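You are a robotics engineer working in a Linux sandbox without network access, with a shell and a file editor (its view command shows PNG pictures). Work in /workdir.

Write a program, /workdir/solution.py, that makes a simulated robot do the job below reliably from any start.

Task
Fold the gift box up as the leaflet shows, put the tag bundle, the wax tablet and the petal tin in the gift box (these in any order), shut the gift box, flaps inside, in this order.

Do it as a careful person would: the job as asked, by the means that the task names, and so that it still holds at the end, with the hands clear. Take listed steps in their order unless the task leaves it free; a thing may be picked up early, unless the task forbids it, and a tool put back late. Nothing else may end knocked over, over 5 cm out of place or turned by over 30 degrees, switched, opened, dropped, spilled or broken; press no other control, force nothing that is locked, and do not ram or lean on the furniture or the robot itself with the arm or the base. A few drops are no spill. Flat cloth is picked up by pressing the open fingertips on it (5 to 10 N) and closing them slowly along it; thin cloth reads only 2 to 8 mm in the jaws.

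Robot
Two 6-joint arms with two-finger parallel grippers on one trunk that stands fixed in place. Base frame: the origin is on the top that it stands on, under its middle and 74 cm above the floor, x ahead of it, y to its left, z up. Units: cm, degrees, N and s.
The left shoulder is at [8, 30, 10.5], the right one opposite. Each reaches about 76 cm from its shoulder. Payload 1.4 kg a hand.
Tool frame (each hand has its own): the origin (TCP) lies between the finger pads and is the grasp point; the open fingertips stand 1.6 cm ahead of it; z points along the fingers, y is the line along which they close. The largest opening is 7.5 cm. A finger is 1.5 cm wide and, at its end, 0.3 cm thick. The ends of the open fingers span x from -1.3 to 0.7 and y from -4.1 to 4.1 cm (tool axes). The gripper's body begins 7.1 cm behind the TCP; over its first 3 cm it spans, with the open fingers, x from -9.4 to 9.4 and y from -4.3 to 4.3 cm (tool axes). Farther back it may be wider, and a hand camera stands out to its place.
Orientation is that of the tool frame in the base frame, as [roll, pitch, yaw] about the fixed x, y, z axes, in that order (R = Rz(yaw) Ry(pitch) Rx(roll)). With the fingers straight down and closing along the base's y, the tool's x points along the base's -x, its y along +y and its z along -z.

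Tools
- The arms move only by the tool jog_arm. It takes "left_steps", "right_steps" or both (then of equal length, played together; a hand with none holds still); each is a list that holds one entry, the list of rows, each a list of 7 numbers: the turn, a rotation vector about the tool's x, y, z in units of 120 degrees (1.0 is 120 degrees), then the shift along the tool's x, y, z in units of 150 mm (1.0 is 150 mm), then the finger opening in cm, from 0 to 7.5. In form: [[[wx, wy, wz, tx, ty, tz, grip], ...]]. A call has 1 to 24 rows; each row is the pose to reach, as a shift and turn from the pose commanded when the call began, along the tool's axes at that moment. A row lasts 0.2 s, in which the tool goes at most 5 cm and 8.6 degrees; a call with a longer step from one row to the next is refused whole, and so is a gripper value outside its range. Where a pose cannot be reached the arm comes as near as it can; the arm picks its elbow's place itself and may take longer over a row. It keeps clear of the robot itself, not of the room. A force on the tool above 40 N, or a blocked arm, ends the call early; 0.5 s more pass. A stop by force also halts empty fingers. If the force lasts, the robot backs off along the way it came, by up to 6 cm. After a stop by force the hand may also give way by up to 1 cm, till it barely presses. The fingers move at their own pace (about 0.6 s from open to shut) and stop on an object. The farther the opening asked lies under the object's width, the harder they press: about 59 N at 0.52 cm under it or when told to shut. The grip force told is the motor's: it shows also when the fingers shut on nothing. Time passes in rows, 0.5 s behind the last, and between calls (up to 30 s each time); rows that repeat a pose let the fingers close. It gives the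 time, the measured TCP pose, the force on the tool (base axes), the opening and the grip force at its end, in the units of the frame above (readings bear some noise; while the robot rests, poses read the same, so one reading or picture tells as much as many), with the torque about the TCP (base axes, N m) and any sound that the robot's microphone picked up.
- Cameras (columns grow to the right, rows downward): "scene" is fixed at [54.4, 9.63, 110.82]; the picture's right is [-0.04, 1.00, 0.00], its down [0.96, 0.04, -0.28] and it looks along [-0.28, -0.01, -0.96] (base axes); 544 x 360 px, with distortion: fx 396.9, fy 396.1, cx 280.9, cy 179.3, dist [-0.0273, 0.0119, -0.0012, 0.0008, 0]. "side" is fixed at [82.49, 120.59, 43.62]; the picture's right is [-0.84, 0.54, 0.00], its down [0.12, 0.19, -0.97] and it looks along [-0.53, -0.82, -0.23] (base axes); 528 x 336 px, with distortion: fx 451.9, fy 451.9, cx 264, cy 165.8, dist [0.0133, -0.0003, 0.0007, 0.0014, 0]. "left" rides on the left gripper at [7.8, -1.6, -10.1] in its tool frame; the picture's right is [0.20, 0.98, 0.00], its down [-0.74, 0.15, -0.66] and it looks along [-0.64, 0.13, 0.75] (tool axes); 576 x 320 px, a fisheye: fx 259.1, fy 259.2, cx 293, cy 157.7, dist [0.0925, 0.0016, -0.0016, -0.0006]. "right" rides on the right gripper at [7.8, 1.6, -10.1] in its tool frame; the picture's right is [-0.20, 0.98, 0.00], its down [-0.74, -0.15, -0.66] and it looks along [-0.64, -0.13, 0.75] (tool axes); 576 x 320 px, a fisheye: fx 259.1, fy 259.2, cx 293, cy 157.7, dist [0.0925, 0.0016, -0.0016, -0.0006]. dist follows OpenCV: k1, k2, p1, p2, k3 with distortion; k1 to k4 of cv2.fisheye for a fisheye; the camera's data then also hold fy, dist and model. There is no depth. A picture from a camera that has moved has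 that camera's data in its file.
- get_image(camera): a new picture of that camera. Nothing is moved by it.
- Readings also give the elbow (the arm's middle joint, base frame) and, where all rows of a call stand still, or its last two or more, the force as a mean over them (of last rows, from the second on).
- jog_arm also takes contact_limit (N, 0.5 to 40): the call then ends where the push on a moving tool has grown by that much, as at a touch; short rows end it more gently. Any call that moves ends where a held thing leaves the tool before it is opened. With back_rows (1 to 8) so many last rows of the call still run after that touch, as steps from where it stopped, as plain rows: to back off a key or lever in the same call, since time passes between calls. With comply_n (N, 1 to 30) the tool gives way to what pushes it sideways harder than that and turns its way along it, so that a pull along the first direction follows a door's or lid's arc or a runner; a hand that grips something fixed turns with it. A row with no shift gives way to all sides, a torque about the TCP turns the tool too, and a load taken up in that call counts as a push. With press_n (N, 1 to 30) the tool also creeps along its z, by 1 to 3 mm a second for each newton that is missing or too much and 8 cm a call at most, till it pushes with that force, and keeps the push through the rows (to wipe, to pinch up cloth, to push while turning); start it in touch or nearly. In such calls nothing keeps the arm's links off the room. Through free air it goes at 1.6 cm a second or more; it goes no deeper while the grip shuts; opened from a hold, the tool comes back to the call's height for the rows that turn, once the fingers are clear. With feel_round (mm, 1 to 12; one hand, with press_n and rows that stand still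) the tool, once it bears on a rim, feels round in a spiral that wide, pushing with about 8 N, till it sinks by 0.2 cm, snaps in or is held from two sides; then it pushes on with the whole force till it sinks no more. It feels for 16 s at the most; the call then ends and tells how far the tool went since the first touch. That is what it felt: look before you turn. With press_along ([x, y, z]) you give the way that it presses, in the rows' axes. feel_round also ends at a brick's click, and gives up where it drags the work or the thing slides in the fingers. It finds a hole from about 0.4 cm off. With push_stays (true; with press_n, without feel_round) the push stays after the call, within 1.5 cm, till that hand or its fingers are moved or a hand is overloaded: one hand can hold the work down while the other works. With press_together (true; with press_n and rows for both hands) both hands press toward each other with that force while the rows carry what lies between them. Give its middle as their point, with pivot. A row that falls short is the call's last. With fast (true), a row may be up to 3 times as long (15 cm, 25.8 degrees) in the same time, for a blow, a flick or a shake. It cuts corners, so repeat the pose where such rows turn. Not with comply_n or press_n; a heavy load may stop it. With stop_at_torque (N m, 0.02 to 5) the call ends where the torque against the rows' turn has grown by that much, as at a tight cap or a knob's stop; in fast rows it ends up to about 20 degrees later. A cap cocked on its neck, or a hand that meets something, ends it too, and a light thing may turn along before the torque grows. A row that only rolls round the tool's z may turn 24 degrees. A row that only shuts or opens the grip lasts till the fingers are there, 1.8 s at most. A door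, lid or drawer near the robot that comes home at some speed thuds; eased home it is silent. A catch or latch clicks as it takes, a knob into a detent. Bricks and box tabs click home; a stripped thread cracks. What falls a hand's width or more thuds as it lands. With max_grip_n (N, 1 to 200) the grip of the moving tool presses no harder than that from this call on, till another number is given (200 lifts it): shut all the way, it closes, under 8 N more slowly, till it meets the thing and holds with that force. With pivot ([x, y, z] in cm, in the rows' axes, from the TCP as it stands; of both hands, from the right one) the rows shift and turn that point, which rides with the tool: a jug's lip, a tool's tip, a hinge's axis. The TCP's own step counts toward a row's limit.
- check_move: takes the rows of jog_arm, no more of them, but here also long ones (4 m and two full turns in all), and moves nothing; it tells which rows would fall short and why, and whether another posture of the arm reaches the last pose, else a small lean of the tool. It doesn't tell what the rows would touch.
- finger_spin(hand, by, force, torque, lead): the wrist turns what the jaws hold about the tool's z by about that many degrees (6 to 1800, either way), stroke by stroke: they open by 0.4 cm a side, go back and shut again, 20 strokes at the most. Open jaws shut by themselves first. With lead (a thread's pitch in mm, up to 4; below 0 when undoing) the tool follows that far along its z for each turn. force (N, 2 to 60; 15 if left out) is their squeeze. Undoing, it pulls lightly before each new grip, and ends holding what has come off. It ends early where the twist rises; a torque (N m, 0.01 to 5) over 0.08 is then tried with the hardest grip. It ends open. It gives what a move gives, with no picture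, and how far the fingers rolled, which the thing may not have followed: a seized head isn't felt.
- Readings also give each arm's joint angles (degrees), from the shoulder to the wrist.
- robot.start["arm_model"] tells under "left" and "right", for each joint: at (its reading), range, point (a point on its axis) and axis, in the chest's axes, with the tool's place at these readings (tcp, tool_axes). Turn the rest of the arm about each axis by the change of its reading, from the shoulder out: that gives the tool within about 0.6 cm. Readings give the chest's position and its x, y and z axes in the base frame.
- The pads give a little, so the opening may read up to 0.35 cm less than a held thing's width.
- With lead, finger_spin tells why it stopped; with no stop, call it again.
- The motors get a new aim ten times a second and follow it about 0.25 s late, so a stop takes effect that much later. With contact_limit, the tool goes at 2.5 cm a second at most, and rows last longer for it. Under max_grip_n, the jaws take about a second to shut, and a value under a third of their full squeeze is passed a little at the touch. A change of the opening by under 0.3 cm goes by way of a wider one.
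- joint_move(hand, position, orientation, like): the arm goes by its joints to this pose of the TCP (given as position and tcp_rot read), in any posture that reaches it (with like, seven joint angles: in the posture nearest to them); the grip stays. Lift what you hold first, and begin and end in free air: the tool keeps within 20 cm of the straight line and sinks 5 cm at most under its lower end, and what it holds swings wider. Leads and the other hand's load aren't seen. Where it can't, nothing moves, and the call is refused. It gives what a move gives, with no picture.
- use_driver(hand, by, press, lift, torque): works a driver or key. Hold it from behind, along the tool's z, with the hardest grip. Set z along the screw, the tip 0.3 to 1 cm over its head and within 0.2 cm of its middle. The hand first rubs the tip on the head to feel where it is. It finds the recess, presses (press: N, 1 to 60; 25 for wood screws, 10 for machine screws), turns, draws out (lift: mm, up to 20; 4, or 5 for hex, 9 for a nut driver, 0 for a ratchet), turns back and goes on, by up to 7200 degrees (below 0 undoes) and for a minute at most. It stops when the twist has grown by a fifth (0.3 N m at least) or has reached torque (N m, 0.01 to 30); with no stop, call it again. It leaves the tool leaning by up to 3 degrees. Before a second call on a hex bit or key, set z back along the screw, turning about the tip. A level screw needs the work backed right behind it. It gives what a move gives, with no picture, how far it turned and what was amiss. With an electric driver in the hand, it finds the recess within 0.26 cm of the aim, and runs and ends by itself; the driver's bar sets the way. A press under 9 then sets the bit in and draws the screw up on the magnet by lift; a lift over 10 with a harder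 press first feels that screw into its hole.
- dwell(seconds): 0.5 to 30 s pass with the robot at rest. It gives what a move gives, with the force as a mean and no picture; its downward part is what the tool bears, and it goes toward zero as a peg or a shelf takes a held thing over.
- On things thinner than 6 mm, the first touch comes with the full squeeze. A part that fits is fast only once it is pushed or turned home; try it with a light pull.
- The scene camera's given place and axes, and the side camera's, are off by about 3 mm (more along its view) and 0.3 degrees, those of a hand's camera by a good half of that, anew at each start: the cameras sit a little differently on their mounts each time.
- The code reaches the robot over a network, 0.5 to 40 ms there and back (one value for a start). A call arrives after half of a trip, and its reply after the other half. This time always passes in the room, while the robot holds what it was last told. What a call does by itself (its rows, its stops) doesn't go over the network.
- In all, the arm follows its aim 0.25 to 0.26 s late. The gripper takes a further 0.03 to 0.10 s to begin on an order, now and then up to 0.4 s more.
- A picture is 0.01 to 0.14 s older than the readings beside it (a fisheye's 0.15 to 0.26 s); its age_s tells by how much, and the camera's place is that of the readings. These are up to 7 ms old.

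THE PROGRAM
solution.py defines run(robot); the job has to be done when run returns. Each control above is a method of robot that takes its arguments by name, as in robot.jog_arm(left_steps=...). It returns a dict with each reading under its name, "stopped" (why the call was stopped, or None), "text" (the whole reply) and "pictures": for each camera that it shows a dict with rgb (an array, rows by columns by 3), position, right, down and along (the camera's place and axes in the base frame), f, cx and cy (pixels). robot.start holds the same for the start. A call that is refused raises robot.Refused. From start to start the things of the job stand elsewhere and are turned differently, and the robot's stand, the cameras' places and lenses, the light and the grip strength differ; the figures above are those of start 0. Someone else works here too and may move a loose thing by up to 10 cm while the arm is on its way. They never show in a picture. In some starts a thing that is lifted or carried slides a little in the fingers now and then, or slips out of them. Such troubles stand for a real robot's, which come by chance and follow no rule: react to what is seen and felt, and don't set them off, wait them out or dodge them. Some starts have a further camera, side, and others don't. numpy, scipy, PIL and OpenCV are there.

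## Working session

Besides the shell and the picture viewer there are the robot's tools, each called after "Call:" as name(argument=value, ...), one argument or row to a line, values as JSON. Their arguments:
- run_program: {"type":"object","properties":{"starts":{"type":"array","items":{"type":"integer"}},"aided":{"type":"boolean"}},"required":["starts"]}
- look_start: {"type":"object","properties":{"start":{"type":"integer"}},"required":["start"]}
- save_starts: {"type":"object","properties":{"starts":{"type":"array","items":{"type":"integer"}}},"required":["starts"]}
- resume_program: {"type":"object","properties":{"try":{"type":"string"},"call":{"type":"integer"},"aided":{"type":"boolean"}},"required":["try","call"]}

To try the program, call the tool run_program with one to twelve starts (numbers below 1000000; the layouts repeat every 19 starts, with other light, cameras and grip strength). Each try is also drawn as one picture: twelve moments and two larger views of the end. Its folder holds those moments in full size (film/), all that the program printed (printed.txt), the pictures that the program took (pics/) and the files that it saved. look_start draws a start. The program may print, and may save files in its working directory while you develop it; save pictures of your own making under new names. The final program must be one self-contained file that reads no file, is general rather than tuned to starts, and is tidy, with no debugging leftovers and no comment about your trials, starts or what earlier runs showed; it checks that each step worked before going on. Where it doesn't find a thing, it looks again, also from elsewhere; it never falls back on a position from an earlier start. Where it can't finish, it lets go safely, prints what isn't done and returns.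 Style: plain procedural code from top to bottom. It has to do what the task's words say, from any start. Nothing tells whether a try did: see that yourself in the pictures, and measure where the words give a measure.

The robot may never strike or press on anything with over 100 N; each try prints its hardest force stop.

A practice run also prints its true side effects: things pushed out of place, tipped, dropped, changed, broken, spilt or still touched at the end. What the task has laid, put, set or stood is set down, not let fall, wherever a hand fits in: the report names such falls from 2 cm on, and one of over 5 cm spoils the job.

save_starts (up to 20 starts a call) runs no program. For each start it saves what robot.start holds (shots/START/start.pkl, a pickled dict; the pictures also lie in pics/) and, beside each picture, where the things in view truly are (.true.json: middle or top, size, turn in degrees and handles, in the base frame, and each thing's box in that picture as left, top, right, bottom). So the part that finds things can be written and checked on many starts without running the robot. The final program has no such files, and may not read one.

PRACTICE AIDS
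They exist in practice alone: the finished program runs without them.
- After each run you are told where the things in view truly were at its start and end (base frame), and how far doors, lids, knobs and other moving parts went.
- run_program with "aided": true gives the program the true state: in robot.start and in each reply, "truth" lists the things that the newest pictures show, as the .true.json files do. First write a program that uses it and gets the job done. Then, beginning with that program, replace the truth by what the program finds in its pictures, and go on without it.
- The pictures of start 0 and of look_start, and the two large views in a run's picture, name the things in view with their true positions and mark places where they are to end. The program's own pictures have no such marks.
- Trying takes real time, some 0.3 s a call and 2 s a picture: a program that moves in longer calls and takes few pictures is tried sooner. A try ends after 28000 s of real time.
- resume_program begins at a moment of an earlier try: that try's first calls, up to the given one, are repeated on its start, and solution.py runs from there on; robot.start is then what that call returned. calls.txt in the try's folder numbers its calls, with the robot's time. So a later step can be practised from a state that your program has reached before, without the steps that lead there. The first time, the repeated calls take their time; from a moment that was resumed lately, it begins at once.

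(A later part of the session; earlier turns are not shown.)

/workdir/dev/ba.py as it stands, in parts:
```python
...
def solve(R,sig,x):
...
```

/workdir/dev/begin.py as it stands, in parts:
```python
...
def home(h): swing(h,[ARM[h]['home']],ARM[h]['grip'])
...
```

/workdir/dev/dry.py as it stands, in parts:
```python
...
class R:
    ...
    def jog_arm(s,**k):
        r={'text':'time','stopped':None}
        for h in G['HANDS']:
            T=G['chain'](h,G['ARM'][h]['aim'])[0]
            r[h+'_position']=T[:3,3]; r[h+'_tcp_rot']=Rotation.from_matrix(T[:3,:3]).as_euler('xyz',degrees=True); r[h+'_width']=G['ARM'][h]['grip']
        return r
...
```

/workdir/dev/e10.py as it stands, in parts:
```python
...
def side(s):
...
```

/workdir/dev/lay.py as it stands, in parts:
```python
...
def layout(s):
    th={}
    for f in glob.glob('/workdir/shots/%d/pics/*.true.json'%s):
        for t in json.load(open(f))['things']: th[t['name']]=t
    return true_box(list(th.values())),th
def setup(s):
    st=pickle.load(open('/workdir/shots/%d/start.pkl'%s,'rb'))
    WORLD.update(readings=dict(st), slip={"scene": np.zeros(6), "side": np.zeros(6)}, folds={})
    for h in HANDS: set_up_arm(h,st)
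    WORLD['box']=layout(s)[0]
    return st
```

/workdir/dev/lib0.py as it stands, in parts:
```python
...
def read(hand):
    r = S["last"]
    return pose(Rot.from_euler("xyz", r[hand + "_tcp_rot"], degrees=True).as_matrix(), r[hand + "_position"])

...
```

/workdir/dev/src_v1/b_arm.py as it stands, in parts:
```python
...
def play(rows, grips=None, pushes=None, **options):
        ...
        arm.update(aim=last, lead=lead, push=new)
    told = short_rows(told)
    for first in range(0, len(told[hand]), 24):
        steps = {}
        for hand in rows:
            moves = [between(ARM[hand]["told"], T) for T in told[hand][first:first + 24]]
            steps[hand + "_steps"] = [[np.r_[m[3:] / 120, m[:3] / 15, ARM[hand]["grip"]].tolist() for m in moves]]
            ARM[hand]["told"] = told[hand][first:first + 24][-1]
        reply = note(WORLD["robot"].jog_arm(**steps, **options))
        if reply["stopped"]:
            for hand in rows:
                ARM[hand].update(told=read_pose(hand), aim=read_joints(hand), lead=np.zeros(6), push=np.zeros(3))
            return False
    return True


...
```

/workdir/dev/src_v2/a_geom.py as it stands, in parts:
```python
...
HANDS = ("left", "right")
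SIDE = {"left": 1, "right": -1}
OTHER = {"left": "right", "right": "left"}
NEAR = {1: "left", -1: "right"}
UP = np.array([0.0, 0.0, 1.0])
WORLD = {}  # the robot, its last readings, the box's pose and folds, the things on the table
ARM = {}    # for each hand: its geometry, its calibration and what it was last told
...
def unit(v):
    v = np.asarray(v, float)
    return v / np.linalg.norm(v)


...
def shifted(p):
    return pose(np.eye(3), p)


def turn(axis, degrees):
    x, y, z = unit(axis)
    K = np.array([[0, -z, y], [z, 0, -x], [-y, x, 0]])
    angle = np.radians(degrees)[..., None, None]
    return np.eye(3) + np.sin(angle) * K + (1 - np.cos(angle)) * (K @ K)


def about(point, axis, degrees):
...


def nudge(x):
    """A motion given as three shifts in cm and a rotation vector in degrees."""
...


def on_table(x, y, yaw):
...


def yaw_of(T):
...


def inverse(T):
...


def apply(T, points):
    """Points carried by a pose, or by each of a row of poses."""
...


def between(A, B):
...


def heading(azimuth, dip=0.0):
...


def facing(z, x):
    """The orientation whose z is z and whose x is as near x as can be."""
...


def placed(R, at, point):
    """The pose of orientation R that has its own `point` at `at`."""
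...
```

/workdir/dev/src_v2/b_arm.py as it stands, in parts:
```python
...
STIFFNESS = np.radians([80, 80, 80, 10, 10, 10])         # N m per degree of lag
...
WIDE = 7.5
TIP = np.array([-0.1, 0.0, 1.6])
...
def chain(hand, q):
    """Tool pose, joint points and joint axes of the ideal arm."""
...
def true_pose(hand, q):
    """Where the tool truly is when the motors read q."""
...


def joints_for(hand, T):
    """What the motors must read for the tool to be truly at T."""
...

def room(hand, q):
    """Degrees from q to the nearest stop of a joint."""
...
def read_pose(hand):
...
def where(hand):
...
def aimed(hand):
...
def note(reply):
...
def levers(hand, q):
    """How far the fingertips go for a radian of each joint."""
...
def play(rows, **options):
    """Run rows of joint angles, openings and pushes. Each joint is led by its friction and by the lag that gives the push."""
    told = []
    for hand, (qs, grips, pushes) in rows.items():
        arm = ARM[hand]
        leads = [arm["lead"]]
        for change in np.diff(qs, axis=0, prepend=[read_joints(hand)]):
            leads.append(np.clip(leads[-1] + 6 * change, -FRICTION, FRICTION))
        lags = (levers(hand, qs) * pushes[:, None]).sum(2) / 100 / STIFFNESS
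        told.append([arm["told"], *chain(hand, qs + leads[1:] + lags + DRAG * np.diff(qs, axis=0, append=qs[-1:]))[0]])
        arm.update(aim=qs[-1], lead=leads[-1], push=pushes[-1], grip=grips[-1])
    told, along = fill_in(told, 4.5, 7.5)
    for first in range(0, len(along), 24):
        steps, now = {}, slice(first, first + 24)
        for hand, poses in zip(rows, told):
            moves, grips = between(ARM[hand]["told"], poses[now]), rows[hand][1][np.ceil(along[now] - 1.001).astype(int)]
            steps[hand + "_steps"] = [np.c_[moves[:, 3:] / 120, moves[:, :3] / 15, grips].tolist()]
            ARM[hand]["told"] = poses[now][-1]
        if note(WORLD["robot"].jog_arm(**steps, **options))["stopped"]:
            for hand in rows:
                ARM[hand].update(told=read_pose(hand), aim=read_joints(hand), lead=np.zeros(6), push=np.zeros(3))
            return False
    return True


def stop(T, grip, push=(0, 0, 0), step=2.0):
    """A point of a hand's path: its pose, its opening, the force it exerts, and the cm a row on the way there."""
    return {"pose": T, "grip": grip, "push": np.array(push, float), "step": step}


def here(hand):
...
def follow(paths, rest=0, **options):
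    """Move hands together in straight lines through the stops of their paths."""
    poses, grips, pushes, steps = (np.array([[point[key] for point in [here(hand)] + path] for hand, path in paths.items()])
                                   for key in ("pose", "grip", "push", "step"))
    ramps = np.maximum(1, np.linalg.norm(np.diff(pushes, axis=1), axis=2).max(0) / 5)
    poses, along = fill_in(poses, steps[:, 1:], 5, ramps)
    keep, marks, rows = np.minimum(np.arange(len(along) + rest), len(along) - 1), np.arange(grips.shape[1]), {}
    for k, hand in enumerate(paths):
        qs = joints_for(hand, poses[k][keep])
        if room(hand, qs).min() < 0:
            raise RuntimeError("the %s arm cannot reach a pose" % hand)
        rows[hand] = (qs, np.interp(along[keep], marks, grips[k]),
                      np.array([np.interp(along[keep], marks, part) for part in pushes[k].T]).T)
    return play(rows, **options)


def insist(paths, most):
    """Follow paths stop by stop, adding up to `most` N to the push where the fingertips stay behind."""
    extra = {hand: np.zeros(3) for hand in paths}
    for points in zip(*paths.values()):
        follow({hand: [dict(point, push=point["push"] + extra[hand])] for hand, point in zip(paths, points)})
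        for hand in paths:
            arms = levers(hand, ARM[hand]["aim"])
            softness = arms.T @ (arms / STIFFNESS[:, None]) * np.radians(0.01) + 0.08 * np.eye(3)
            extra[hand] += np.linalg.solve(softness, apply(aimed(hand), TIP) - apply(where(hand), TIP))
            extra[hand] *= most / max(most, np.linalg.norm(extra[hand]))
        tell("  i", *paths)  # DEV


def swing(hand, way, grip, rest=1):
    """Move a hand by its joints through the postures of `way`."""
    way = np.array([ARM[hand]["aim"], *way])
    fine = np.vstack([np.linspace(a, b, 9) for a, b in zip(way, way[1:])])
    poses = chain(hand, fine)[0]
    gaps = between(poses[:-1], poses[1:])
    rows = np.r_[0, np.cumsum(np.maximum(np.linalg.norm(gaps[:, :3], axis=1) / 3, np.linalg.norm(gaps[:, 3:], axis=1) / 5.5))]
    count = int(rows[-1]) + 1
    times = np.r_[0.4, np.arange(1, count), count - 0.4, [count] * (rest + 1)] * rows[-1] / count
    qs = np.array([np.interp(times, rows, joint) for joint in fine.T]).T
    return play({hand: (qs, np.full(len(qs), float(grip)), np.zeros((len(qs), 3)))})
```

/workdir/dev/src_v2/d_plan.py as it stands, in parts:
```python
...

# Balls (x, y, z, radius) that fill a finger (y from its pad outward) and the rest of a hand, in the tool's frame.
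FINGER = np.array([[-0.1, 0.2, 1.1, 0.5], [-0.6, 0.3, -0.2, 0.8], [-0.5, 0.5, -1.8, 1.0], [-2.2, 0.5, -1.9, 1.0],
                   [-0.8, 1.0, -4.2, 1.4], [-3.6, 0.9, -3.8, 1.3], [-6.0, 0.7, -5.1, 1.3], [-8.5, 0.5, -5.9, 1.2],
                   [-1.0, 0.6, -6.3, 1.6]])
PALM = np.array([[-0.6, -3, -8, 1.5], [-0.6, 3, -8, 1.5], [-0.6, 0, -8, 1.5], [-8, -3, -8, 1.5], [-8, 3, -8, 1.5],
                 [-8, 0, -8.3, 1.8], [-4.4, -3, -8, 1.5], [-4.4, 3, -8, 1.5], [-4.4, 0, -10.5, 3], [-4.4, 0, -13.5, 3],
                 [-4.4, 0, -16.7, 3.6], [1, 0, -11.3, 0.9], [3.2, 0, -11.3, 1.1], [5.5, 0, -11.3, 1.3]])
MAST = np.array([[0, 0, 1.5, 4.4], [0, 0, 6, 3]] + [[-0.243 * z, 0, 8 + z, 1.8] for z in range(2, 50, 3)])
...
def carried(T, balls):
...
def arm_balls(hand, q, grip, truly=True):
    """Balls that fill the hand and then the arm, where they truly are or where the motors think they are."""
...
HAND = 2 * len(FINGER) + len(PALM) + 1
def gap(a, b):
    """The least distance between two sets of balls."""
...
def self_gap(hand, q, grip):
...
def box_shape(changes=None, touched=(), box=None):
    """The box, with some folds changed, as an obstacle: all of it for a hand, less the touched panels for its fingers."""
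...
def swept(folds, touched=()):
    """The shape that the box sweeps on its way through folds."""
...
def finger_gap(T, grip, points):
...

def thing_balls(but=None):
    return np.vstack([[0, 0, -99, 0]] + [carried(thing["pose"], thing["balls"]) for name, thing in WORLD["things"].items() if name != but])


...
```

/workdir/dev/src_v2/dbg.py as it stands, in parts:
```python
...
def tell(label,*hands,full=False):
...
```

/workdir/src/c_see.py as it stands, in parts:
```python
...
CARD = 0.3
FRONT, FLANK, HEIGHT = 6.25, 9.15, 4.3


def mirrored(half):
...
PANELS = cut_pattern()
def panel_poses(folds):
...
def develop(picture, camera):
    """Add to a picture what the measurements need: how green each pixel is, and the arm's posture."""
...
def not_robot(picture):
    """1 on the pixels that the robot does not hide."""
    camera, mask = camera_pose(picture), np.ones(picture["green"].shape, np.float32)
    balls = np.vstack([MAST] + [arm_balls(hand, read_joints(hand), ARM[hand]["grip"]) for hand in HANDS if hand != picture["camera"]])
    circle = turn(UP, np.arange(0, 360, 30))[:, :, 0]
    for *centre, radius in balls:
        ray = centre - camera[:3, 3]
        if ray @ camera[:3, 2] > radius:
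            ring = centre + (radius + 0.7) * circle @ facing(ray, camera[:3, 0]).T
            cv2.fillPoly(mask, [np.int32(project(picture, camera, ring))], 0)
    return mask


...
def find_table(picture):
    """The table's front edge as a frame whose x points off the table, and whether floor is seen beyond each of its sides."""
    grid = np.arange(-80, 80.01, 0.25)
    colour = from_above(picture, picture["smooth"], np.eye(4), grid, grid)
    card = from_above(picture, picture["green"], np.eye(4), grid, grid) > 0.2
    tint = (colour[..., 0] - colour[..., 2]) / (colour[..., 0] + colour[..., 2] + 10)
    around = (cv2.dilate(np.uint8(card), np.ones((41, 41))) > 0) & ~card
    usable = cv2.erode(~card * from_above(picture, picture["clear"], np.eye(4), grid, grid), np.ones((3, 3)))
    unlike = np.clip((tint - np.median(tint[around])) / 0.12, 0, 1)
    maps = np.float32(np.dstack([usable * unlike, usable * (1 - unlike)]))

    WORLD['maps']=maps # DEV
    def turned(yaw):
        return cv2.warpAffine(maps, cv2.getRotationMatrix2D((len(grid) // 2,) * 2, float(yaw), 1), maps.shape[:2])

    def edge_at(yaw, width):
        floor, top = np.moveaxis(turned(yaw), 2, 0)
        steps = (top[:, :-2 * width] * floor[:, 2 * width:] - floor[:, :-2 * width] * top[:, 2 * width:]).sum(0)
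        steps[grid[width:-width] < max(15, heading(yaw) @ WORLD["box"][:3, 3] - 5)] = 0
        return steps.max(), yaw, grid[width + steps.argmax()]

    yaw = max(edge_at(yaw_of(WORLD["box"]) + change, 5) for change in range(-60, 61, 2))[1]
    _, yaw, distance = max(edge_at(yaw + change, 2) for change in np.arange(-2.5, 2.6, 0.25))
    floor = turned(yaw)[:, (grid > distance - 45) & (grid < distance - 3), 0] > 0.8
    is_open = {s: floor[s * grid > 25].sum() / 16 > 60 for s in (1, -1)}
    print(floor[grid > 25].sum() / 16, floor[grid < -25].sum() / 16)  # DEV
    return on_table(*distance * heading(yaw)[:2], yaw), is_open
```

View /workdir/v/a.png

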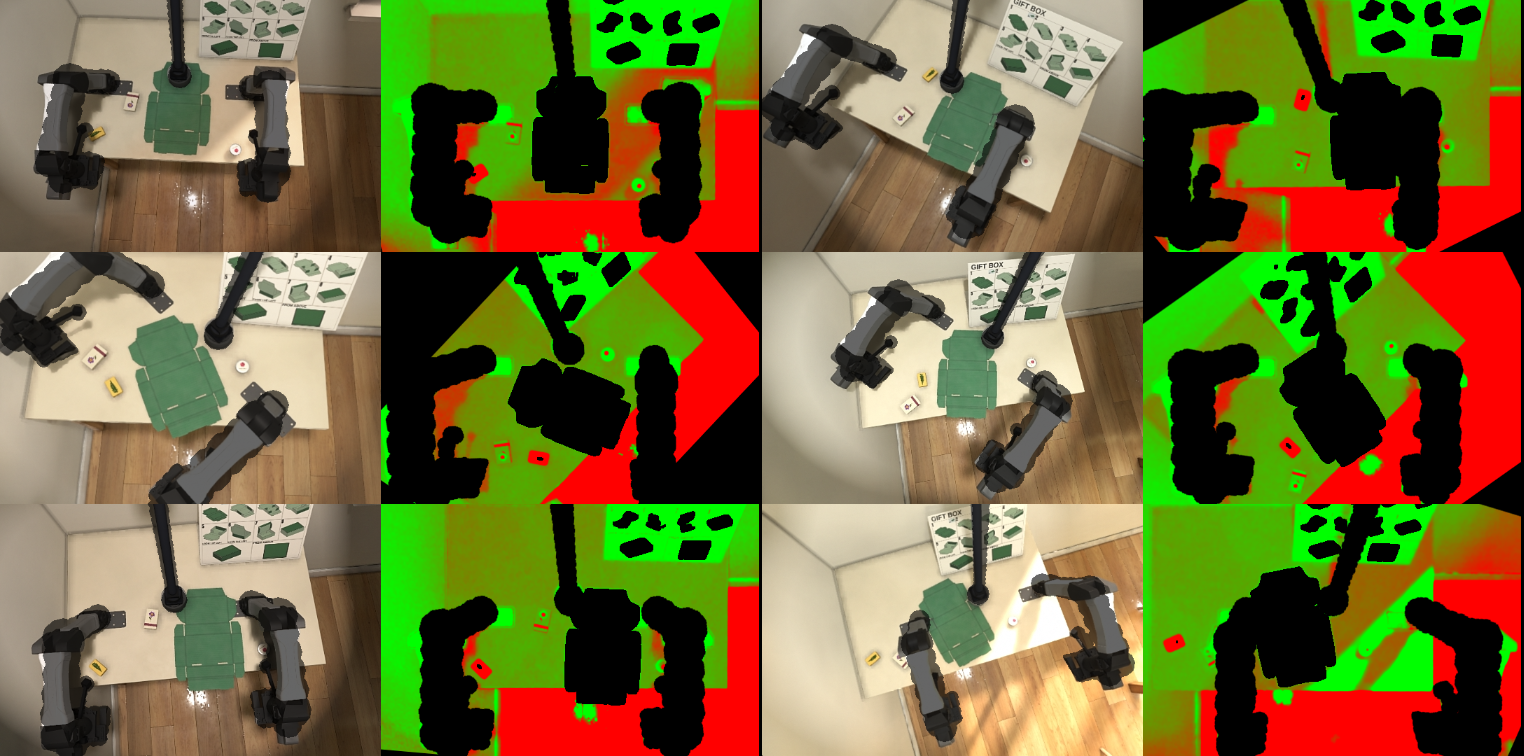

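```bash
cd /workdir && python3 - <<'E'
s=open('src/c_see.py').read()
s=s.replace("(radius + 0.7)","(radius + 1.0)").replace("    WORLD['maps']=maps # DEV\n","").replace("/ 0.12, 0, 1)","/ 0.16, 0, 1)").replace("/ 16 > 60","/ 16 > 180")
s=s.replace("    print(floor[grid > 25].sum() / 16, floor[grid < -25].sum() / 16)  # DEV\n","    distance -= 2.5 * max(0, heading(yaw) @ picture[\"position\"] - distance) / picture[\"position\"][2]\n")
open('src/c_see.py','w').write(s)

s=open('src/b_arm.py').read()
a=s.index('def insist'); b=s.index('def swing')
s=s[:a]+'''def missing_push(hand):
    """The force that would bring the fingertips from where they are to where they should be."""
    arms = levers(hand, ARM[hand]["aim"])
    softness = arms.T @ (arms / STIFFNESS[:, None]) * np.radians(0.01) + 0.08 * np.eye(3)
    return np.linalg.solve(softness, apply(aimed(hand), TIP) - apply(where(hand), TIP))


def holds(hand, width):
    return width[0] < WORLD["readings"][hand + "_width"] < width[1]


def work(paths, **options):
    """Run paths side by side. A stop of the first may ask to `rest` some rows, `wait` some seconds, `insist` with up to
    so many N, or check the `width` that the jaws hold. False where a move is cut short or that check fails."""
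    worker, first = next(iter(paths)), 0
    extra = {hand: np.zeros(3) for hand in paths}
    for last, point in enumerate(paths[worker], 1):
        if last < len(paths[worker]) and not {"rest", "insist"} & set(point):
            continue
        most = point.get("insist", 0)
        extra = {hand: more * most / max(most, np.linalg.norm(more), 1) for hand, more in extra.items()}
        parts = {hand: [dict(each, push=each["push"] + extra[hand]) for each in paths[hand][first:last]] for hand in paths}
        done = follow(parts, point.get("rest", 0), **options)
        tell("  %d" % last, *paths)  # DEV
        if not done or not holds(worker, point.get("width", (-9, 99))):
            return False
        if "wait" in point:
            note(WORLD["robot"].dwell(seconds=point["wait"]))
        extra = {hand: (more + missing_push(hand)) * (most > 0) for hand, more in extra.items()}
        first = last
    return True


'''+s[b:]
s=s.replace('''        if note(WORLD["robot"].jog_arm(**steps, **options))["stopped"]:
''','''        reply = note(WORLD["robot"].jog_arm(**steps, **options))
        if reply["stopped"] or "short by" in reply["text"]:
''')
s=s.replace('''def stop(T, grip, push=(0, 0, 0), step=2.0):''','''def stop(T, grip, push=(0, 0, 0), step=2.0, **more):''').replace('''np.array(push, float), "step": step}''','''np.array(push, float), "step": step, **more}''')
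s=s.replace('''            raise RuntimeError("the %s arm cannot reach a pose" % hand)''','''            return False''')
open('src/b_arm.py','w').write(s)

s=open('src/d_plan.py').read()
a=s.index('def thing_balls')
s=s[:a]+'''def filling(name):
    """Balls that fill a thing, in its own frame."""
    length, width, height = THINGS[name]
    spots = [(x, y) for x in np.linspace(-1, 1, 5) * (length / 2 - 0.9) for y in np.linspace(-1, 1, 3) * (width / 2 - 0.9)]
    return np.array([[x, y, height - 0.9, 1.0] for x, y in spots if length > width or np.hypot(x, y) < width / 2 - 0.6])


def thing_balls(but=()):
    """Balls that fill the things and the plates that the arms stand on."""
    plates = [[*(ARM[hand]["points"][0][:2] + [0, y]), -4.5, 5.5] for hand in HANDS for y in (-7.5, -4, 4, 7.5)]
    return np.vstack([plates] + [carried(T, filling(name)) for name, T in WORLD["things"].items() if name not in but])


def box_gap(shape, balls):
    return min(9, (shape[0].query(balls[:, :3], distance_upper_bound=9)[0] - balls[:, 3]).min())


def margins(hand, path, qs):
    """How much room a path leaves to each kind of obstacle, in units of what is just comfortable; the quick checks come first."""
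    grip, thing = np.array([point["grip"] for point in path]), path[0].get("thing")
    yield "joints", min(room(hand, qs).min() - 2, 100 - np.abs(np.diff(qs, axis=0)).max(initial=0)) / 8
    balls = arm_balls(hand, qs, grip)
    ahead, aside, height = np.moveaxis(apply(inverse(WORLD["table"]), balls[..., :3]), -1, 0)
    yield "table", (np.maximum(ahead, height) - balls[..., 3])[:, 4:HAND].min() / 0.7
    behind, right, left = WORLD["bounds"]
    yield "walls", (np.min([ahead + height / 2 - behind, aside - right, left - aside], axis=0) - balls[..., 3]).min()
    yield "itself", (self_gap(hand, qs, grip) - 1) / 1.5
    yield "things", gap(balls[:, :HAND], thing_balls([thing])) / 0.8
    shaped = [(point, own[len(FINGER) * 2:]) for point, own in zip(path, balls) if "shape" in point]
    yield "palm", min([box_gap(point["shape"], own) for point, own in shaped] + [9])
    yield "fingers", min([finger_gap(point["pose"], point["grip"], point["shape"][1]) for point, _ in shaped] + [9]) / 0.4
    loads = [(point["shape"], own, carried(point["load"], filling(thing))) for point, own in shaped if "load" in point]
    yield "load", min([min(box_gap(shape, load), gap(load, [*MAST, own[len(PALM) + 1]]) / 4) for shape, own, load in loads] + [9]) / 0.3


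def strain(margin):
    return np.exp(-max(margin, -3)) + IMPOSSIBLE * (margin < 0)


def path_joints(hand, path):
    return joints_for(hand, np.array([point["pose"] for point in path]))


def shortlist(hand, options, count):
    """The best few of the possible (cost, path) options, with what they cost once their lack of room is counted."""
    best = []
    for cost, path in sorted(options, key=lambda option: option[0]):
        limit = best[-1][0] if len(best) == count else IMPOSSIBLE
        if cost > limit:
            break
        for _, margin in margins(hand, path, path_joints(hand, path)):
            cost += strain(margin)
            if cost > limit:
                break
        else:
            best = sorted(best + [(cost, path)], key=lambda option: option[0])[:count]
    return best


def both_ways(hand, path):
    """An arm's balls at each stop of a path: where they truly are, and where the motors think they are."""
    return np.array([arm_balls(hand, path_joints(hand, path), np.array([point["grip"] for point in path]), truly) for truly in (True, False)])


def arms_gap(first, second):
    """The least gap between two arms; paths of the same length are run side by side."""
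    if first.shape == second.shape:
        return min(gap(a, b) for a, b in zip(np.concatenate(first), np.concatenate(second)))
    return min(gap(a, b) for a, b in zip(first, second))


def choose(options):
    """The pair of paths, one of each hand's options, that leaves most room, and its cost."""
    lists, best = [], (np.inf, None)
    for hand, count in zip(options, (24, 150)):
        lists.append([(cost, path, both_ways(hand, path)) for cost, path in shortlist(hand, options[hand], count)])
        if not lists[-1]:
            return best
    for first, second in sorted(itertools.product(*lists), key=lambda pair: pair[0][0] + pair[1][0]):
        if first[0] + second[0] > best[0] - 0.1:
            break
        cost = first[0] + second[0] + strain((arms_gap(first[2], second[2]) - 1) / 2)
        if cost < best[0]:
            best = (cost, dict(zip(options, (first[1], second[1]))))
    return best


def cheapest(plans):
    """The first easy one of the (cost, plan) pairs, or else the best."""
    best = (np.inf, None)
    for count, plan in enumerate(plans):
        best = min(best, plan, key=lambda option: option[0])
        if best[0] < min(EASY + 0.15 * count, IMPOSSIBLE):
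            break
    return best


def reach(hand, goal):
    """Swing a hand through free air to a stop, by the shortest way found that keeps clear."""
    first, last, grip = ARM[hand]["aim"], joints_for(hand, goal["pose"]), max(goal["grip"], ARM[hand]["grip"])
    if np.abs(first - last).max() < 0.5 and goal["grip"] == ARM[hand]["grip"]:
        return True
    other, shape, chance = both_ways(OTHER[hand], [here(OTHER[hand])]), box_shape(), np.random.default_rng(0)

    def leeway(qs):
        path = [stop(T, grip, shape=shape) for T in true_pose(hand, qs)]
        for name, margin in margins(hand, path, qs):
            yield margin / {"joints": 1, "walls": 1, "fingers": 4}.get(name, 2)
        yield (arms_gap(both_ways(hand, path), other) - 1) / 2

    def cost_of(way, limit):
        way = [first, *way]
        qs = np.vstack([np.linspace(a, b, 2 + int(np.abs((b - a) * [1, 1, 1, 0.7, 0.6, 0.4]).max() / 4)) for a, b in zip(way, way[1:])])
        cost = len(qs) / 80
        for margin, allowance in zip(leeway(qs), allowances):
            cost += strain(margin + allowance)
            if cost > limit:
                break
        return cost

    allowances = [max(0, 0.1 - min(ends)) for ends in zip(leeway(first[None]), leeway(last[None]))]
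    raised = [[joints_for(hand, shifted(height * UP) @ true_pose(hand, q)) for q in (first, last)] for height in (5, 10, 16)]
    ways = [[last]] + [way + [last] for a, b in raised for way in ([a], [b], [a, b], [a, ARM[hand]["home"], b])]
    ways += [[(first + last) / 2 + chance.normal([0, -5, -15, 0, 0, 0], [20, 12, 15, 20, 15, 25]), last] for _ in range(200)]
    best = (np.inf, None)
    for count, way in enumerate(ways):
        best = min(best, (cost_of(way, best[0]), way), key=lambda option: option[0])
        if best[0] < min(1.5 + count / 12, IMPOSSIBLE):
            break
    if best[0] > 4: print("   reach", hand, "%.1f" % best[0])  # DEV
    if not swing(hand, best[1], goal["grip"]):
        return False
    miss = between(chain(hand, last)[0], read_pose(hand))
    if np.linalg.norm(miss[:3]) > 0.5 or np.linalg.norm(miss[3:]) > 2:
        print("   resync", hand, miss)  # DEV
        ARM[hand]["told"] = ARM[hand]["told"] @ nudge(miss)
        return follow({hand: [goal]}, rest=1)
    return True
'''
s=s.replace("# Balls (x, y, z, radius)","EASY, IMPOSSIBLE = 2.2, 10.0  # costs of plans\n\n# Balls (x, y, z, radius)")
open('src/d_plan.py','w').write(s)
s=open('src/c_see.py').read()
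s=s.replace("FRONT, FLANK, HEIGHT = 6.25, 9.15, 4.3\n","FRONT, FLANK, HEIGHT = 6.25, 9.15, 4.3\nTHINGS = {\"tag bundle\": (8.0, 4.8, 1.6), \"wax tablet\": (6.2, 3.8, 1.6), \"petal tin\": (4.6, 4.6, 1.7)}\n")
open('src/c_see.py','w').write(s)
E
cat > src/f_fold.py <<'E'


# ---------------------------------------------------------------- ways to fold
# Each of the ways_to_... yields alternatives: for the working hand and then the other, a list of (cost, path) options.

def at_box(R, place, grip=0.0, push=(0, 0, 0), step=2.0, point=TIP, **more):
    """A stop given in the box's frame."""
    return stop(WORLD["box"] @ placed(R, place, point), grip, WORLD["box"][:3, :3] @ push, step, **more)


def beside(point, shift, grip=None, **more):
    """A stop without push, shifted along the box's axes from another."""
    T = shifted(WORLD["box"][:3, :3] @ shift) @ point["pose"]
    return stop(T, point["grip"] if grip is None else grip, **more)


def nearest_first(place):
    """The hands in the order of their distance from a place."""
    return sorted(HANDS, key=lambda hand: np.linalg.norm((place - ARM[hand]["points"][0])[:2]))


def across(s, lean, pitch=0.0):
    """The fingers down and closing along the box's x, the camera toward side s, leaning to that side and pitched forward."""
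    return turn([0, 1, 0], pitch) @ facing(heading(-90 * s, 90 - lean), heading(90 * s))


def leanings(hand, place, dips=(75, 62, 50)):
    """Orientations in the box's frame round the one that comes naturally to a hand at that place."""
    away = np.asarray(place, float)[:2] - apply(inverse(WORLD["box"]), ARM[hand]["points"][0])[:2]
    azimuth = np.degrees(np.arctan2(away[1], away[0]))
    return [facing(heading(azimuth + swerve, dip), heading(azimuth + swerve, dip + 90)) @ turn(UP, roll)
            for dip in dips for swerve in (-80, -40, 0, 40, 80) for roll in (-110, -80, -45, 0, 45, 80, 110)]


def rest_stop(hand, swung=0):
    """Where a hand waits, raised and out of the way."""
    return stop(true_pose(hand, ARM[hand]["home"] + [swung * SIDE[hand], -15, 0, -5, 0, 0]), ARM[hand]["grip"])


def resting(hand):
    return [(swung / 50, [rest_stop(hand, swung)]) for swung in (0, 20)]


def holding(hand, places, folds):
    """Options for pressing the box's floor on the table with the shut fingertips while it goes through folds."""
    now, later = box_shape(touched=["floor"]), swept(folds, ["floor"])
    for place in places:
        if apply(inverse(WORLD["table"]) @ WORLD["box"], [*place, 0])[0] < -1:
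            for R in leanings(hand, place):
                yield 0.0, [at_box(R, [*place, 7], shape=now), at_box(R, [*place, CARD + 0.1], step=1.0, shape=now),
                            at_box(R, [*place, CARD], push=-22 * UP, shape=later)]


def stages(*folds):
    """The box's folds in small steps through the given changes."""
    marks = list(itertools.accumulate(folds, lambda done, more: {**done, **more}, initial=WORLD["folds"]))[1:]
    steps = marks[:1]
    for a, b in zip(marks, marks[1:]):
        count = 1 + int(sum(abs(b[name] - a[name]) for name in b) / 21)
        steps += [{name: a[name] * (1 - t) + b[name] * t for name in b} for t in np.linspace(0, 1, count + 1)[1:]]
    return steps


def on_the_way(goal, count):
    """Poses of the box from where it stands to a goal."""
    return [WORLD["box"] @ nudge(between(WORLD["box"], goal) * t) for t in np.linspace(0, 1, count + 1)]


def ways_to_drag(goal):
    """Both hands press on the flat blank and slide it."""
    options = {hand: [] for hand in HANDS}
    for hand, x, y in itertools.product(HANDS, (-1, -4.5), (11.3, 7, 3.5)):
        place = [x, y * SIDE[hand], CARD]
        tips = [apply(box, place) for box in on_the_way(goal, 3)]
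        push = 3.5 * unit(tips[-1] - tips[0]) - 11 * UP
        for R in leanings(hand, place, (80, 65)):
            poses = [placed(WORLD["box"][:3, :3] @ R, tip, TIP) for tip in tips]
            path = [stop(poses[0], 0, step=1.0), stop(poses[0], 0, push * UP, rest=0)] + [stop(T, 0, push, 0.7) for T in poses[1:]]
            path += [stop(poses[-1], 0, push, insist=2), stop(poses[-1], 0, push, insist=2), stop(poses[-1], 0, push * UP), stop(poses[-1], 0)]
            options[hand].append(((11.3 - y) / 12, [beside(path[0], 5 * UP), *path, beside(path[-1], 5 * UP)]))
    yield options


def ways_to_raise_side(s):
    """A fingertip goes under the side where it overhangs the table, and bends it up and well over."""
    folds = stages({}, {("side", s): 140})
    arc = [(FLANK + 3.2 * heading(angle)[0], CARD / 2 + 3.2 * heading(angle)[1], inward, down, 0.5) for angle, inward, down in
           ((0, 0, 0), (30, 1, 0), (60, 2, 0), (90, 3, 0), (115, 3, 2), (135, 3, 4), (142, 5, 7), (110, 0, 0), (80, 0, 0))]
    way = [(15, 6, 0, 0, 2), (15, -3, 0, 0, 1.5), (12.3, -3, 0, 0, 1), *arc, (11.5, 3.3, 0, 0, 1), (11.5, 7, 0, 0, 2)]
    for hand in (NEAR[s], NEAR[-s]):
        options = []
        for swerve, dip in itertools.product((-40, -20, 0, 20, 40), (35, 45, 52)):
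            R = facing(heading((swerve - 90) * s, dip), heading(180))
            path = [at_box(R, [4.4, y * s, z], 0, [0, -inward * s, -down], step) for y, z, inward, down, step in way]
            path[9].update(rest=1, wait=30)
            options.append((abs(swerve) / 40 + abs(dip - 45) / 25, path))
        yield {hand: options, OTHER[hand]: holding(OTHER[hand], [(-1, -4 * s), (-4, -4 * s)], folds)}


def twisting(name, marks, grips, seconds):
    """Options for gripping a panel and carrying it through the folds of `marks`, holding the last but one for some seconds.
    A grip is a cost, a place on the flat blank and the fingers' heading there."""
    folds, peak = stages(*marks), len(stages(*marks[:-1])) - 1
    poses = [WORLD["box"] @ panel_poses(each)[name] for each in folds]
    shapes = [box_shape(each, [name]) for each in folds]
    options, back, card = [], shifted([0, 0, -4.5]), (0.08, 0.6)
    for (cost, place, azimuth), flip in itertools.product(grips, (90, -90)):
        grip = placed(facing(heading(azimuth), heading(azimuth + flip)), [*place, CARD / 2], TIP)
        held = [stop(T @ grip, 0.0, step=1.0, shape=shape) for T, shape in zip(poses, shapes)]
        before = [dict(held[0], pose=held[0]["pose"] @ back, grip=4.0), dict(held[0], grip=4.0, rest=1)]
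        after = [dict(held[-1], grip=2.0, rest=1), dict(held[-1], pose=held[-1]["pose"] @ back, grip=2.0)]
        held[0].update(rest=2, width=card)
        held[peak].update(rest=2, width=card, wait=seconds)
        held[-1].update(rest=0)
        options.append((cost, before + held + after))
    return options


def ways_to_turn_ear(name):
    """A hand grips the ear from above and turns it well past square."""
    s, end = name[1], 1 if name[0] == "front ear" else -1
    marks = [{}, {name: 140}, {name: 82}]
    grips = [(abs(slant) / 100, (end * x, 11.2 * s), slant - 90 * s) for x in (8.5, 9.1) for slant in (-30, -15, 0, 15, 30)]
    for hand in (NEAR[s], NEAR[-s]):
        yield {hand: twisting(name, marks, grips, 15), OTHER[hand]: holding(OTHER[hand], [(-3, -5 * s), (0, -5 * s)], stages(*marks))}


def ways_to_raise_front():
    """A finger slips under the overhanging front from the side and swings it upright."""
    folds = stages({}, {"front": 92})
    for hand in nearest_first(WORLD["box"][:3, 3]):
        s, options, knuckle = SIDE[hand], [], np.array([0, 0, -1.6])
        for swerve, dip in itertools.product((0, 15, -15, 30), (30, 40)):
            R = facing(heading((swerve - 90) * s, dip), heading(180))
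            path = []
            for angle, y, force in ((-5, 13.5, 0), (-5, 8.75, 0), (0, 8.75, 0), (15, 8.75, 1), (30, 8.75, 2), (45, 8.75, 2), (60, 8.75, 2),
                                    (75, 8.75, 2), (86, 8.75, 2), (94, 8.75, 2), (60, 8.75, 0), (30, 8.75, 0), (30, 13.5, 0)):
                T = panel_poses({"front": angle})["front"]
                under = apply(T, [13.3, y * s, -np.interp(angle, [0, 45, 90], [1.7, 1.4, 0.6])])
                path.append(at_box(R, under, 0, force * T[:3, 2], 0.8 if path else 2, knuckle, **({"insist": 5} if force else {})))
            path[9].update(wait=10)
            above = at_box(R, [13.3, 13.5 * s, 8], point=knuckle)
            options.append((abs(swerve) / 60, [above, *path, above]))
        yield {hand: options, OTHER[hand]: holding(OTHER[hand], [(0.3, -4 * s), (-0.7, -4 * s)], folds)}


def ways_to_crease_top():
    """A hand grips the inner wall from above and tips it over the front wall's upper creases."""
    for total, front in ((85, 68), (80, 65), (75, 60)):
        marks = [{"front": 86, "top": 2, "inner": 2}, {"front": 92, "top": 40, "inner": 10},
                 {"front": front, "top": total - 10, "inner": 10}, {"front": 58, "top": total / 2, "inner": 3}]
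        folds, count = stages(*marks), len(stages(*marks[:-1]))
        out = apply(panel_poses(WORLD["folds"])["inner"], [15.5, 0, 0])[0] - apply(panel_poses(folds[0])["inner"], [12.6, 0, 0])[0] - 1.3
        for hand in HANDS:
            s, options = SIDE[hand], []
            grips = [(abs(slant) / 100 + (85 - total) / 20, (12.6, y * s), 180 + slant * s) for slant in (-15, 0, 15, 30, 45) for y in (2, 5)]
            for cost, path in twisting("inner", marks, grips, 20):
                for point in path[3:2 + count]:
                    point.update(push=-6 * UP, insist=2)
                entry = [beside(point, [out, 0, 0], 6.0, step=1.0, shape=point["shape"]) for point in path[:2]]
                options.append((cost, [*entry, dict(path[1], grip=2.0), *path[2:]]))
            yield {hand: options, OTHER[hand]: holding(OTHER[hand], [(-3, -4 * s), (-1, -4 * s), (-2, -6 * s)], folds)}


def ways_to_roll_wall():
    """One fingertip draws the inner wall over and down; the jaws then pinch both walls and push the tabs home."""
    folds = stages({}, {"front": 90, "top": 70, "inner": 12}, {"top": 90, "inner": 90})
    shape = box_shape(touched=["inner", "top", "front", ("front ear", 1), ("front ear", -1)])
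    way = [(9.5, 10, 5, 0, 0), (9.5, 7, 5, 0, 0), (6.8, 6.9, 5, 1, 0), (4.4, 6.8, 5, 2, 0), (3.0, 6.0, 5, 3, 2), (2.6, 4.9, 5, 2, 6),
           (2.7, 3.8, 4.6, 0, 8), (3.0, 2.8, 3.7, 0, 9), (3.6, 1.9, 3.0, 0, 9), (4.2, 1.4, 2.3, 0, 6), (4.7, 1.2, 1.7, 0, 3)]
    for hand in nearest_first(WORLD["box"][:3, 3]):
        s, options = SIDE[hand], []
        for lean, y in itertools.product((0, 12, 24, 36), (0, 2)):
            R = across(s, lean)
            path = [at_box(R, [x, y * s, z], grip, [-back, 0, -down], 0.8, TIP - R[0] * grip / 2, shape=shape) for x, z, grip, back, down in way]
            for point in path[3:]:
                point.update(insist=6)
            path += [at_box(R, [x, y * s, 1.2], 0.85, -down * UP, rest=2) for x, down in ((5.9, 6), (5.9, 14), (5.6, 20), (6.2, 20), (5.9, 0))]
            path += [at_box(R, [5.9, y * s, 1.3], 3.0, rest=1, shape=shape), at_box(R, [5.9, y * s, 9], 3.0)]
            options.append((lean / 100 + y / 10, path))
        yield {hand: options, OTHER[hand]: holding(OTHER[hand], [(-3, -2 * s), (-3, -5 * s), (-1.5, -5 * s)], folds)}


def handling(motions):
    """Options for gripping the double front wall and taking the tray through a motion: a cost, and poses with a downward push."""
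    shape = box_shape(touched=["inner", "top", "front", ("front ear", 1), ("front ear", -1)])
    for (cost, motion), s, lean, y in itertools.product(motions, (1, -1), (0, 15, 30, 45), (0, 4)):
        grip = placed(across(s, lean), [5.9, y * s, 2.0], TIP)
        held = [stop(box @ grip, 0.3, -down * UP, 1.2) for box, down in motion]
        for point in (held[0], held[-1]):
            point.update(rest=2, width=(0.6, 1.5))
        before = [beside(held[0], 6 * UP, 3.0, shape=shape), beside(held[0], 0 * UP, 2.2, step=1.0, rest=1, shape=shape)]
        yield cost + lean / 100 + y / 10, before + held + [beside(held[-1], 0 * UP, 2.0, rest=1), beside(held[-1], 6 * UP, 2.0)]


def ways_to_carry(goal):
    boxes = on_the_way(goal, 4)
    motion = [(box, 0) for box in [boxes[0], *(shifted(0.4 * UP) @ box for box in boxes), goal]]
    for hand in nearest_first(apply(goal, [FRONT, 0, 0])):
        yield {hand: handling([(0, motion)]), OTHER[hand]: resting(OTHER[hand])}


def ways_to_raise_back():
    """The tray is tipped over on its back wall, which the table holds flat."""
    motions = []
    for top, ahead in itertools.product((90, 80, 70), (0, 3, 6)):
        angles = top * np.array([0, 0.15, 0.35, 0.55, 0.8, 1, 0.8, 0.55, 0.35, 0.15, 0])
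        motion = [(WORLD["box"] @ shifted([ahead * angle / 90, 0, 0]) @ about([-FRONT, 0, CARD / 2], [0, -1, 0], angle), down)
                  for angle, down in zip(angles, (0, 6, 10, 10, 10, 10, 3, 0, 0, 0, 0))]
        motions.append(((90 - top) / 12 + ahead / 10, motion))
    for hand in HANDS:
        options = list(handling(motions))
        for _, path in options:
            path[7].update(rest=1, wait=30)
        yield {hand: options, OTHER[hand]: resting(OTHER[hand])}


def floor_places(y):
    return [(3, y), (0.5, y), (-2.5, y)]


def ways_to_turn_wing(s):
    """A hand grips the wing from the flap's end and turns it as far as it goes."""
    name = ("wing", s)
    for hand in nearest_first(apply(WORLD["box"], [-18, 10 * s, 0])):
        options = []
        for first in (20, 32):
            marks = [{name: max(first, WORLD["folds"][name])}, {name: 143}, {name: 88}]
            options += twisting(name, marks, [(first / 100, (-18, 10.9 * s), -slant * s) for slant in (8, 15, 22, 30)], 30)
        yield {hand: options, OTHER[hand]: holding(OTHER[hand], floor_places(-3 * s), stages(*marks))}


def ways_to_turn_flap():
    """A hand grips the flap by its edge and turns it over while it lowers the lid."""
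    back, lid = WORLD["folds"]["back"], WORLD["folds"]["lid"]
    for share, hand in itertools.product((0.75, 0.5, 0.25), nearest_first(apply(WORLD["box"], [-18, 0, 0]))):
        marks = [{"flap": max(20, WORLD["folds"]["flap"])}, {"flap": 126, "back": back * share, "lid": lid * share},
                 {"flap": 72, "back": back * 0.9, "lid": lid}]
        grips = [(abs(slant) / 100 + abs(y) / 20 + 0.75 - share, (-23.2, y), slant) for slant in (-30, -15, 0, 15, 30) for y in (-4, 0, 4)]
        yield {hand: twisting("flap", marks, grips, 8), OTHER[hand]: holding(OTHER[hand], floor_places(3) + floor_places(-3), stages(*marks))}


def lid_pushing(s, lean):
    """The path of the hand that ploughs the lid over with one fingertip till the other stands behind the back wall."""
    back, lid = WORLD["folds"]["back"], WORLD["folds"]["lid"]
    near, pitch = np.interp(lid, [10, 35], [5, 1.5]), np.interp(back + lid, [45, 80], [52, 33])

    def on_lid(back, lid, along, grip=0.0, ahead=0, down=0, pitch=33, off=0.0, **more):
        R = across(s, lean, -pitch)
        spot = apply(panel_poses({"back": back, "lid": lid})["lid"], [-10.55 - along, 0, -off])
        return at_box(R, spot, grip, [ahead, 0, -down], 0.8, TIP + [0, np.sign(R[0, 1]) * (grip / 2 + 0.15), 0], **more)

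    def nest(lid, ahead, down, **more):
        return on_lid(90, lid, 6, np.interp(lid, [68, 90], [6.8, 6.4]), ahead, down, np.interp(lid, [68, 90], [33, 13]), **more)

    return [on_lid(back, lid, 13, pitch=pitch, off=3.5, shape=box_shape()), on_lid(back, lid, near + 2, pitch=pitch, off=2.0),
            on_lid(back, lid, near, pitch=pitch, off=0.8, rest=0),
            on_lid((back + 90) / 2, lid, near, 0, 2, 0, (pitch + 33) / 2, insist=3), on_lid(83, lid + 2, near, 1, 3, 0, insist=4),
            on_lid(90, lid + 6, near, 2, 5, 1, insist=5), on_lid(90, max(lid + 8, 25), min(near, 4.5), 3, 5, 2, insist=5),
            on_lid(90, max(lid + 10, 45), min(near + 0.5, 4), 4, 6, 4, insist=5), on_lid(90, 58, min(near + 2, 4.2), 5.5, 6, 4, insist=5),
            on_lid(90, 63, 5, 6.8, 5, 4, insist=5), nest(68, 4, 4, insist=5), nest(68, 4, 4, insist=5),
            nest(68, 1, 4), nest(68, 1, 4), nest(68, 1, 4), nest(68, 1, 4, insist=4),
            nest(68, 2, 4), nest(69, 4, 4, insist=4), nest(75, 4, 5, insist=4), nest(80, 4, 6, insist=4),
            nest(80, 1, 6), nest(80, 1, 6), nest(80, 1, 6, rest=0),
            nest(90, 1, 5), nest(90, 1, 4, rest=1, wait=20), nest(90, 0, 0), beside(nest(90, 0, 0), [-1, 0, 6])]


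def flap_tucking(s, lean):
    """The path of the hand that backs the front wall meanwhile, tucks the flap in and presses the lid home."""
    way = [(9, 8, 0, 0), (8, 3.8, 0, 0), (6.7, 3.8, 0, 0)] + [(6.7, 3.8, back, 0) for back in (2, 3, 5, 5, 6, 6, 5, 4, 4)] \
        + [(6.7, 3.8, 0, 0), (8.5, 4, 0, 0), (8.5, 6.6, 0, 0), (7, 6.6, 0, 0),
           (5.9, 6.5, 2, 0), (5.0, 6.3, 3, 0), (5.1, 5.6, 3, 0), (5.3, 5.2, 3, 0),
           (7.5, 5.6, 0, 0), (7.5, 9, 0, 0), (3.8, 9, 0, 0),
           (4, 4.9, 0, 4), (4, 4.8, 0, 8), (4, 4.9, 0, 0), (4, 11, 0, 0)]
    return [at_box(across(s, lean, 35), [x, 0, z], 0, [-back, 0, -down], 1.0) for x, z, back, down in way]


def ways_to_shut():
    for hand in nearest_first(apply(WORLD["box"], [-18, 0, 0])):
        yield {hand: [(lean / 60, lid_pushing(s, lean)) for s in (1, -1) for lean in (0, 15, 30)],
               OTHER[hand]: [(lean / 60, flap_tucking(s, lean)) for s in (1, -1) for lean in (0, 15)]}


def ways_to_put(name, goals, height):
    """A hand grips a thing across its width, carries it round its own base at that height, and sets it down at one of the goals."""
    start, (length, width, _), shape = WORLD["things"][name], THINGS[name], box_shape(touched=["floor"])
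    for hand in nearest_first(start[:3, 3]):
        base, options = complex(*ARM[hand]["points"][0][:2]), []

        def polar(T):
            away = complex(*T[:2, 3]) - base
            return np.array([abs(away), np.angle(away, deg=True), (yaw_of(T) - np.angle(away, deg=True)) % 360])

        for (cost, goal), flip, end, lean in itertools.product(goals, range(0, 360, 180 if length > width else 45), (0, 180), (0, 15, -12, 30, -24, 45)):
            first, last = start @ on_table(0, 0, flip), goal @ on_table(0, 0, end)
            above = [shifted(height * UP) @ on_table(base.real, base.imag, swung) @ on_table(radius, 0, rolled)
                     for radius, swung, rolled in np.linspace(polar(first), polar(last), 9)]
            R = facing(heading(180, 90 - lean), heading(0))
            grip = placed(R, [0, 0, 0.4 + 0.6 * abs(R[2, 2]) + 0.8 * abs(R[2, 0])], [-0.25, 0, 1.0])
            gripped = {"rest": 2, "width": (width - 0.6, width + 0.4)}
            path = [stop(shifted(6 * UP) @ first @ grip, WIDE, thing=name), stop(first @ grip, min(WIDE, width + 2.5), step=1.0, rest=1),
                    stop(first @ grip, 0, **gripped), *(stop(T @ grip, 0, load=T) for T in above),
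                    stop(shifted(0.8 * UP) @ last @ grip, 0, step=1.0), stop(last @ grip, 0, -2 * UP, 0.4, **gripped),
                    stop(last @ grip, width + 0.5, rest=2), stop(shifted(7 * UP) @ last @ grip, width + 0.5, step=1.0)]
            path[-5].update(gripped)
            options.append((cost + abs(lean) / 50 + np.abs(polar(first) - polar(last))[2] / 600, [dict(point, shape=shape) for point in path]))
        yield {hand: options, OTHER[hand]: resting(OTHER[hand])}
E
cat > src/g_job.py <<'E'


# ---------------------------------------------------------------- the job

def plan(ways):
    return cheapest(choose(options) for options in ways)


def step(label, ways, result, least, *arguments):
    """A fold: it is made once the angles named in its expected result add up to `least`."""
    return {"label": label, "ways": lambda: ways(*arguments), "result": result, "least": least}


TRAY = [step("a side is not up", ways_to_raise_side, {("side", s): 83}, 68, s) for s in (1, -1)] \
    + [step("an ear is not in", ways_to_turn_ear, {(ear, s): 81}, 62, (ear, s)) for s in (1, -1) for ear in ("front ear", "back ear")] \
    + [step("the front wall is not up", ways_to_raise_front, {"front": 52}, 35),
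       step("the front wall's top is not creased", ways_to_crease_top, {"top": 47, "inner": 6}, 36),
       step("the inner wall is not locked", ways_to_roll_wall, {"front": 89, "top": 78, "inner": 101}, 255)]
BACK = [step("the back wall is not up", ways_to_raise_back, {"back": 48, "lid": 0}, 30)]
LID = [step("a wing is not in", ways_to_turn_wing, {("wing", s): 84}, 74, s) for s in (1, -1)] \
    + [step("the flap is not in", ways_to_turn_flap, {"flap": 70}, 48)]
SHUT = step("the lid is not shut", ways_to_shut, {"back": 87, "lid": 93}, 174)
SLOTS = {"tag bundle": (0, 4.9, 0), "wax tablet": (0, -5.4, 0), "petal tin": (-0.2, -0.5, 90)}


def rehearse(box, steps, limit=IMPOSSIBLE):
    """What the hardest of the steps would cost with the box standing there."""
    real = {key: WORLD[key] for key in ("box", "folds", "things")}
    move_box(box)
    worst = 0
    for each in steps:
        worst = max(worst, plan(each["ways"]())[0])
        WORLD["folds"] = {**WORLD["folds"], **each["result"]}
        if worst > limit:
            break
    WORLD.update(real)
    return worst


def is_inside(name):
    x, y, z = apply(inverse(WORLD["box"]), WORLD["things"][name][:3, 3])
    return abs(x) < FRONT and abs(y) < FLANK


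def move_box(box):
    """Note that the box, and what is in it, now stands there."""
    change = box @ inverse(WORLD["box"])
    WORLD["things"] = {name: change @ T if is_inside(name) else T for name, T in WORLD["things"].items()}
    WORLD["box"] = box


def slots(name):
    x, y, yaw = SLOTS[name]
    return [(0, WORLD["box"] @ shifted(CARD * UP) @ on_table(x, y, yaw))]


def set_bounds(is_open):
    """The room behind, right and left that is known to be free: what the robot and the things take up, and sides where the floor is seen."""
    balls = np.vstack([arm_balls(hand, ARM[hand]["home"], WIDE) + [0, 0, 0, 1.5] for hand in HANDS]
                      + [[*ARM[hand]["points"][0], 9] for hand in HANDS] + [[*T[:3, 3], 9] for T in WORLD["things"].values()] + [[0, 0, 0, 7]])
    ahead, aside, _ = apply(inverse(WORLD["table"]), balls[:, :3]).T
    WORLD["bounds"] = ((ahead - balls[:, 3]).min(), (aside - balls[:, 3]).min() - 50 * is_open[-1], (aside + balls[:, 3]).max() + 50 * is_open[1])
E
cat >> dev/lay.py <<'E'
def world(s):
    st=setup(s); WORLD['folds']={n:0. for n in PANELS}
    WORLD['table'],o=find_table(develop(st['pictures']['scene'],'scene'))
    WORLD['things']={n:on_table(*t['centre'][:2],t['yaw']+90) for n,t in layout(s)[1].items() if n in THINGS}
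    set_bounds(o); return st
E
cat > dev/t.py <<'E'
exec(open('dev/lay.py').read())
for s,ys in ((5,(0,)),(3,(-20,-16,-12,-8))):
  world(s); print(WORLD['bounds']); WORLD['things']={}
  for y in ys:
    WORLD['box']=WORLD['table']@shifted([-2,y,0]); WORLD['folds']={n:0. for n in PANELS}; out=[]; t=time.time()
    for e in TRAY+BACK:
        out.append('%.1f'%plan(e['ways']())[0]); WORLD['folds'].update(e['result'])
    print(s,y,WORLD['box'][:2,3],*out,'%.0fs'%(time.time()-t),flush=True)
E
time python3 dev/t.py
```

```text
(np.float64(-39.25212267834682), np.float64(-38.98319632843388), np.float64(89.01676569230042))
5 0 [29.17 -0.03] 0.2 0.2 0.9 13.0 1.2 23.6 0.1 2.2 1.6 1.7 7s
(np.float64(-56.96910849934851), np.float64(-61.1074376696912), np.float64(76.0212388488973))
3 -20 [34.62  6.23] 0.7 inf 0.8 1.1 inf inf 0.2 1.8 1.2 1.5 4s
3 -16 [31.8   9.06] 0.9 inf 0.8 1.1 inf inf 0.3 2.2 1.1 1.8 4s
3 -12 [28.98 11.9 ] 1.8 inf 0.8 1.3 inf inf 0.3 2.4 1.1 2.2 5s
3 -8 [26.16 14.74] inf 1.7 0.8 1.8 inf 17.8 0.6 3.0 1.1 2.6 6s
real	0m27.006s
user	0m27.238s
sys	0m0.140s
```

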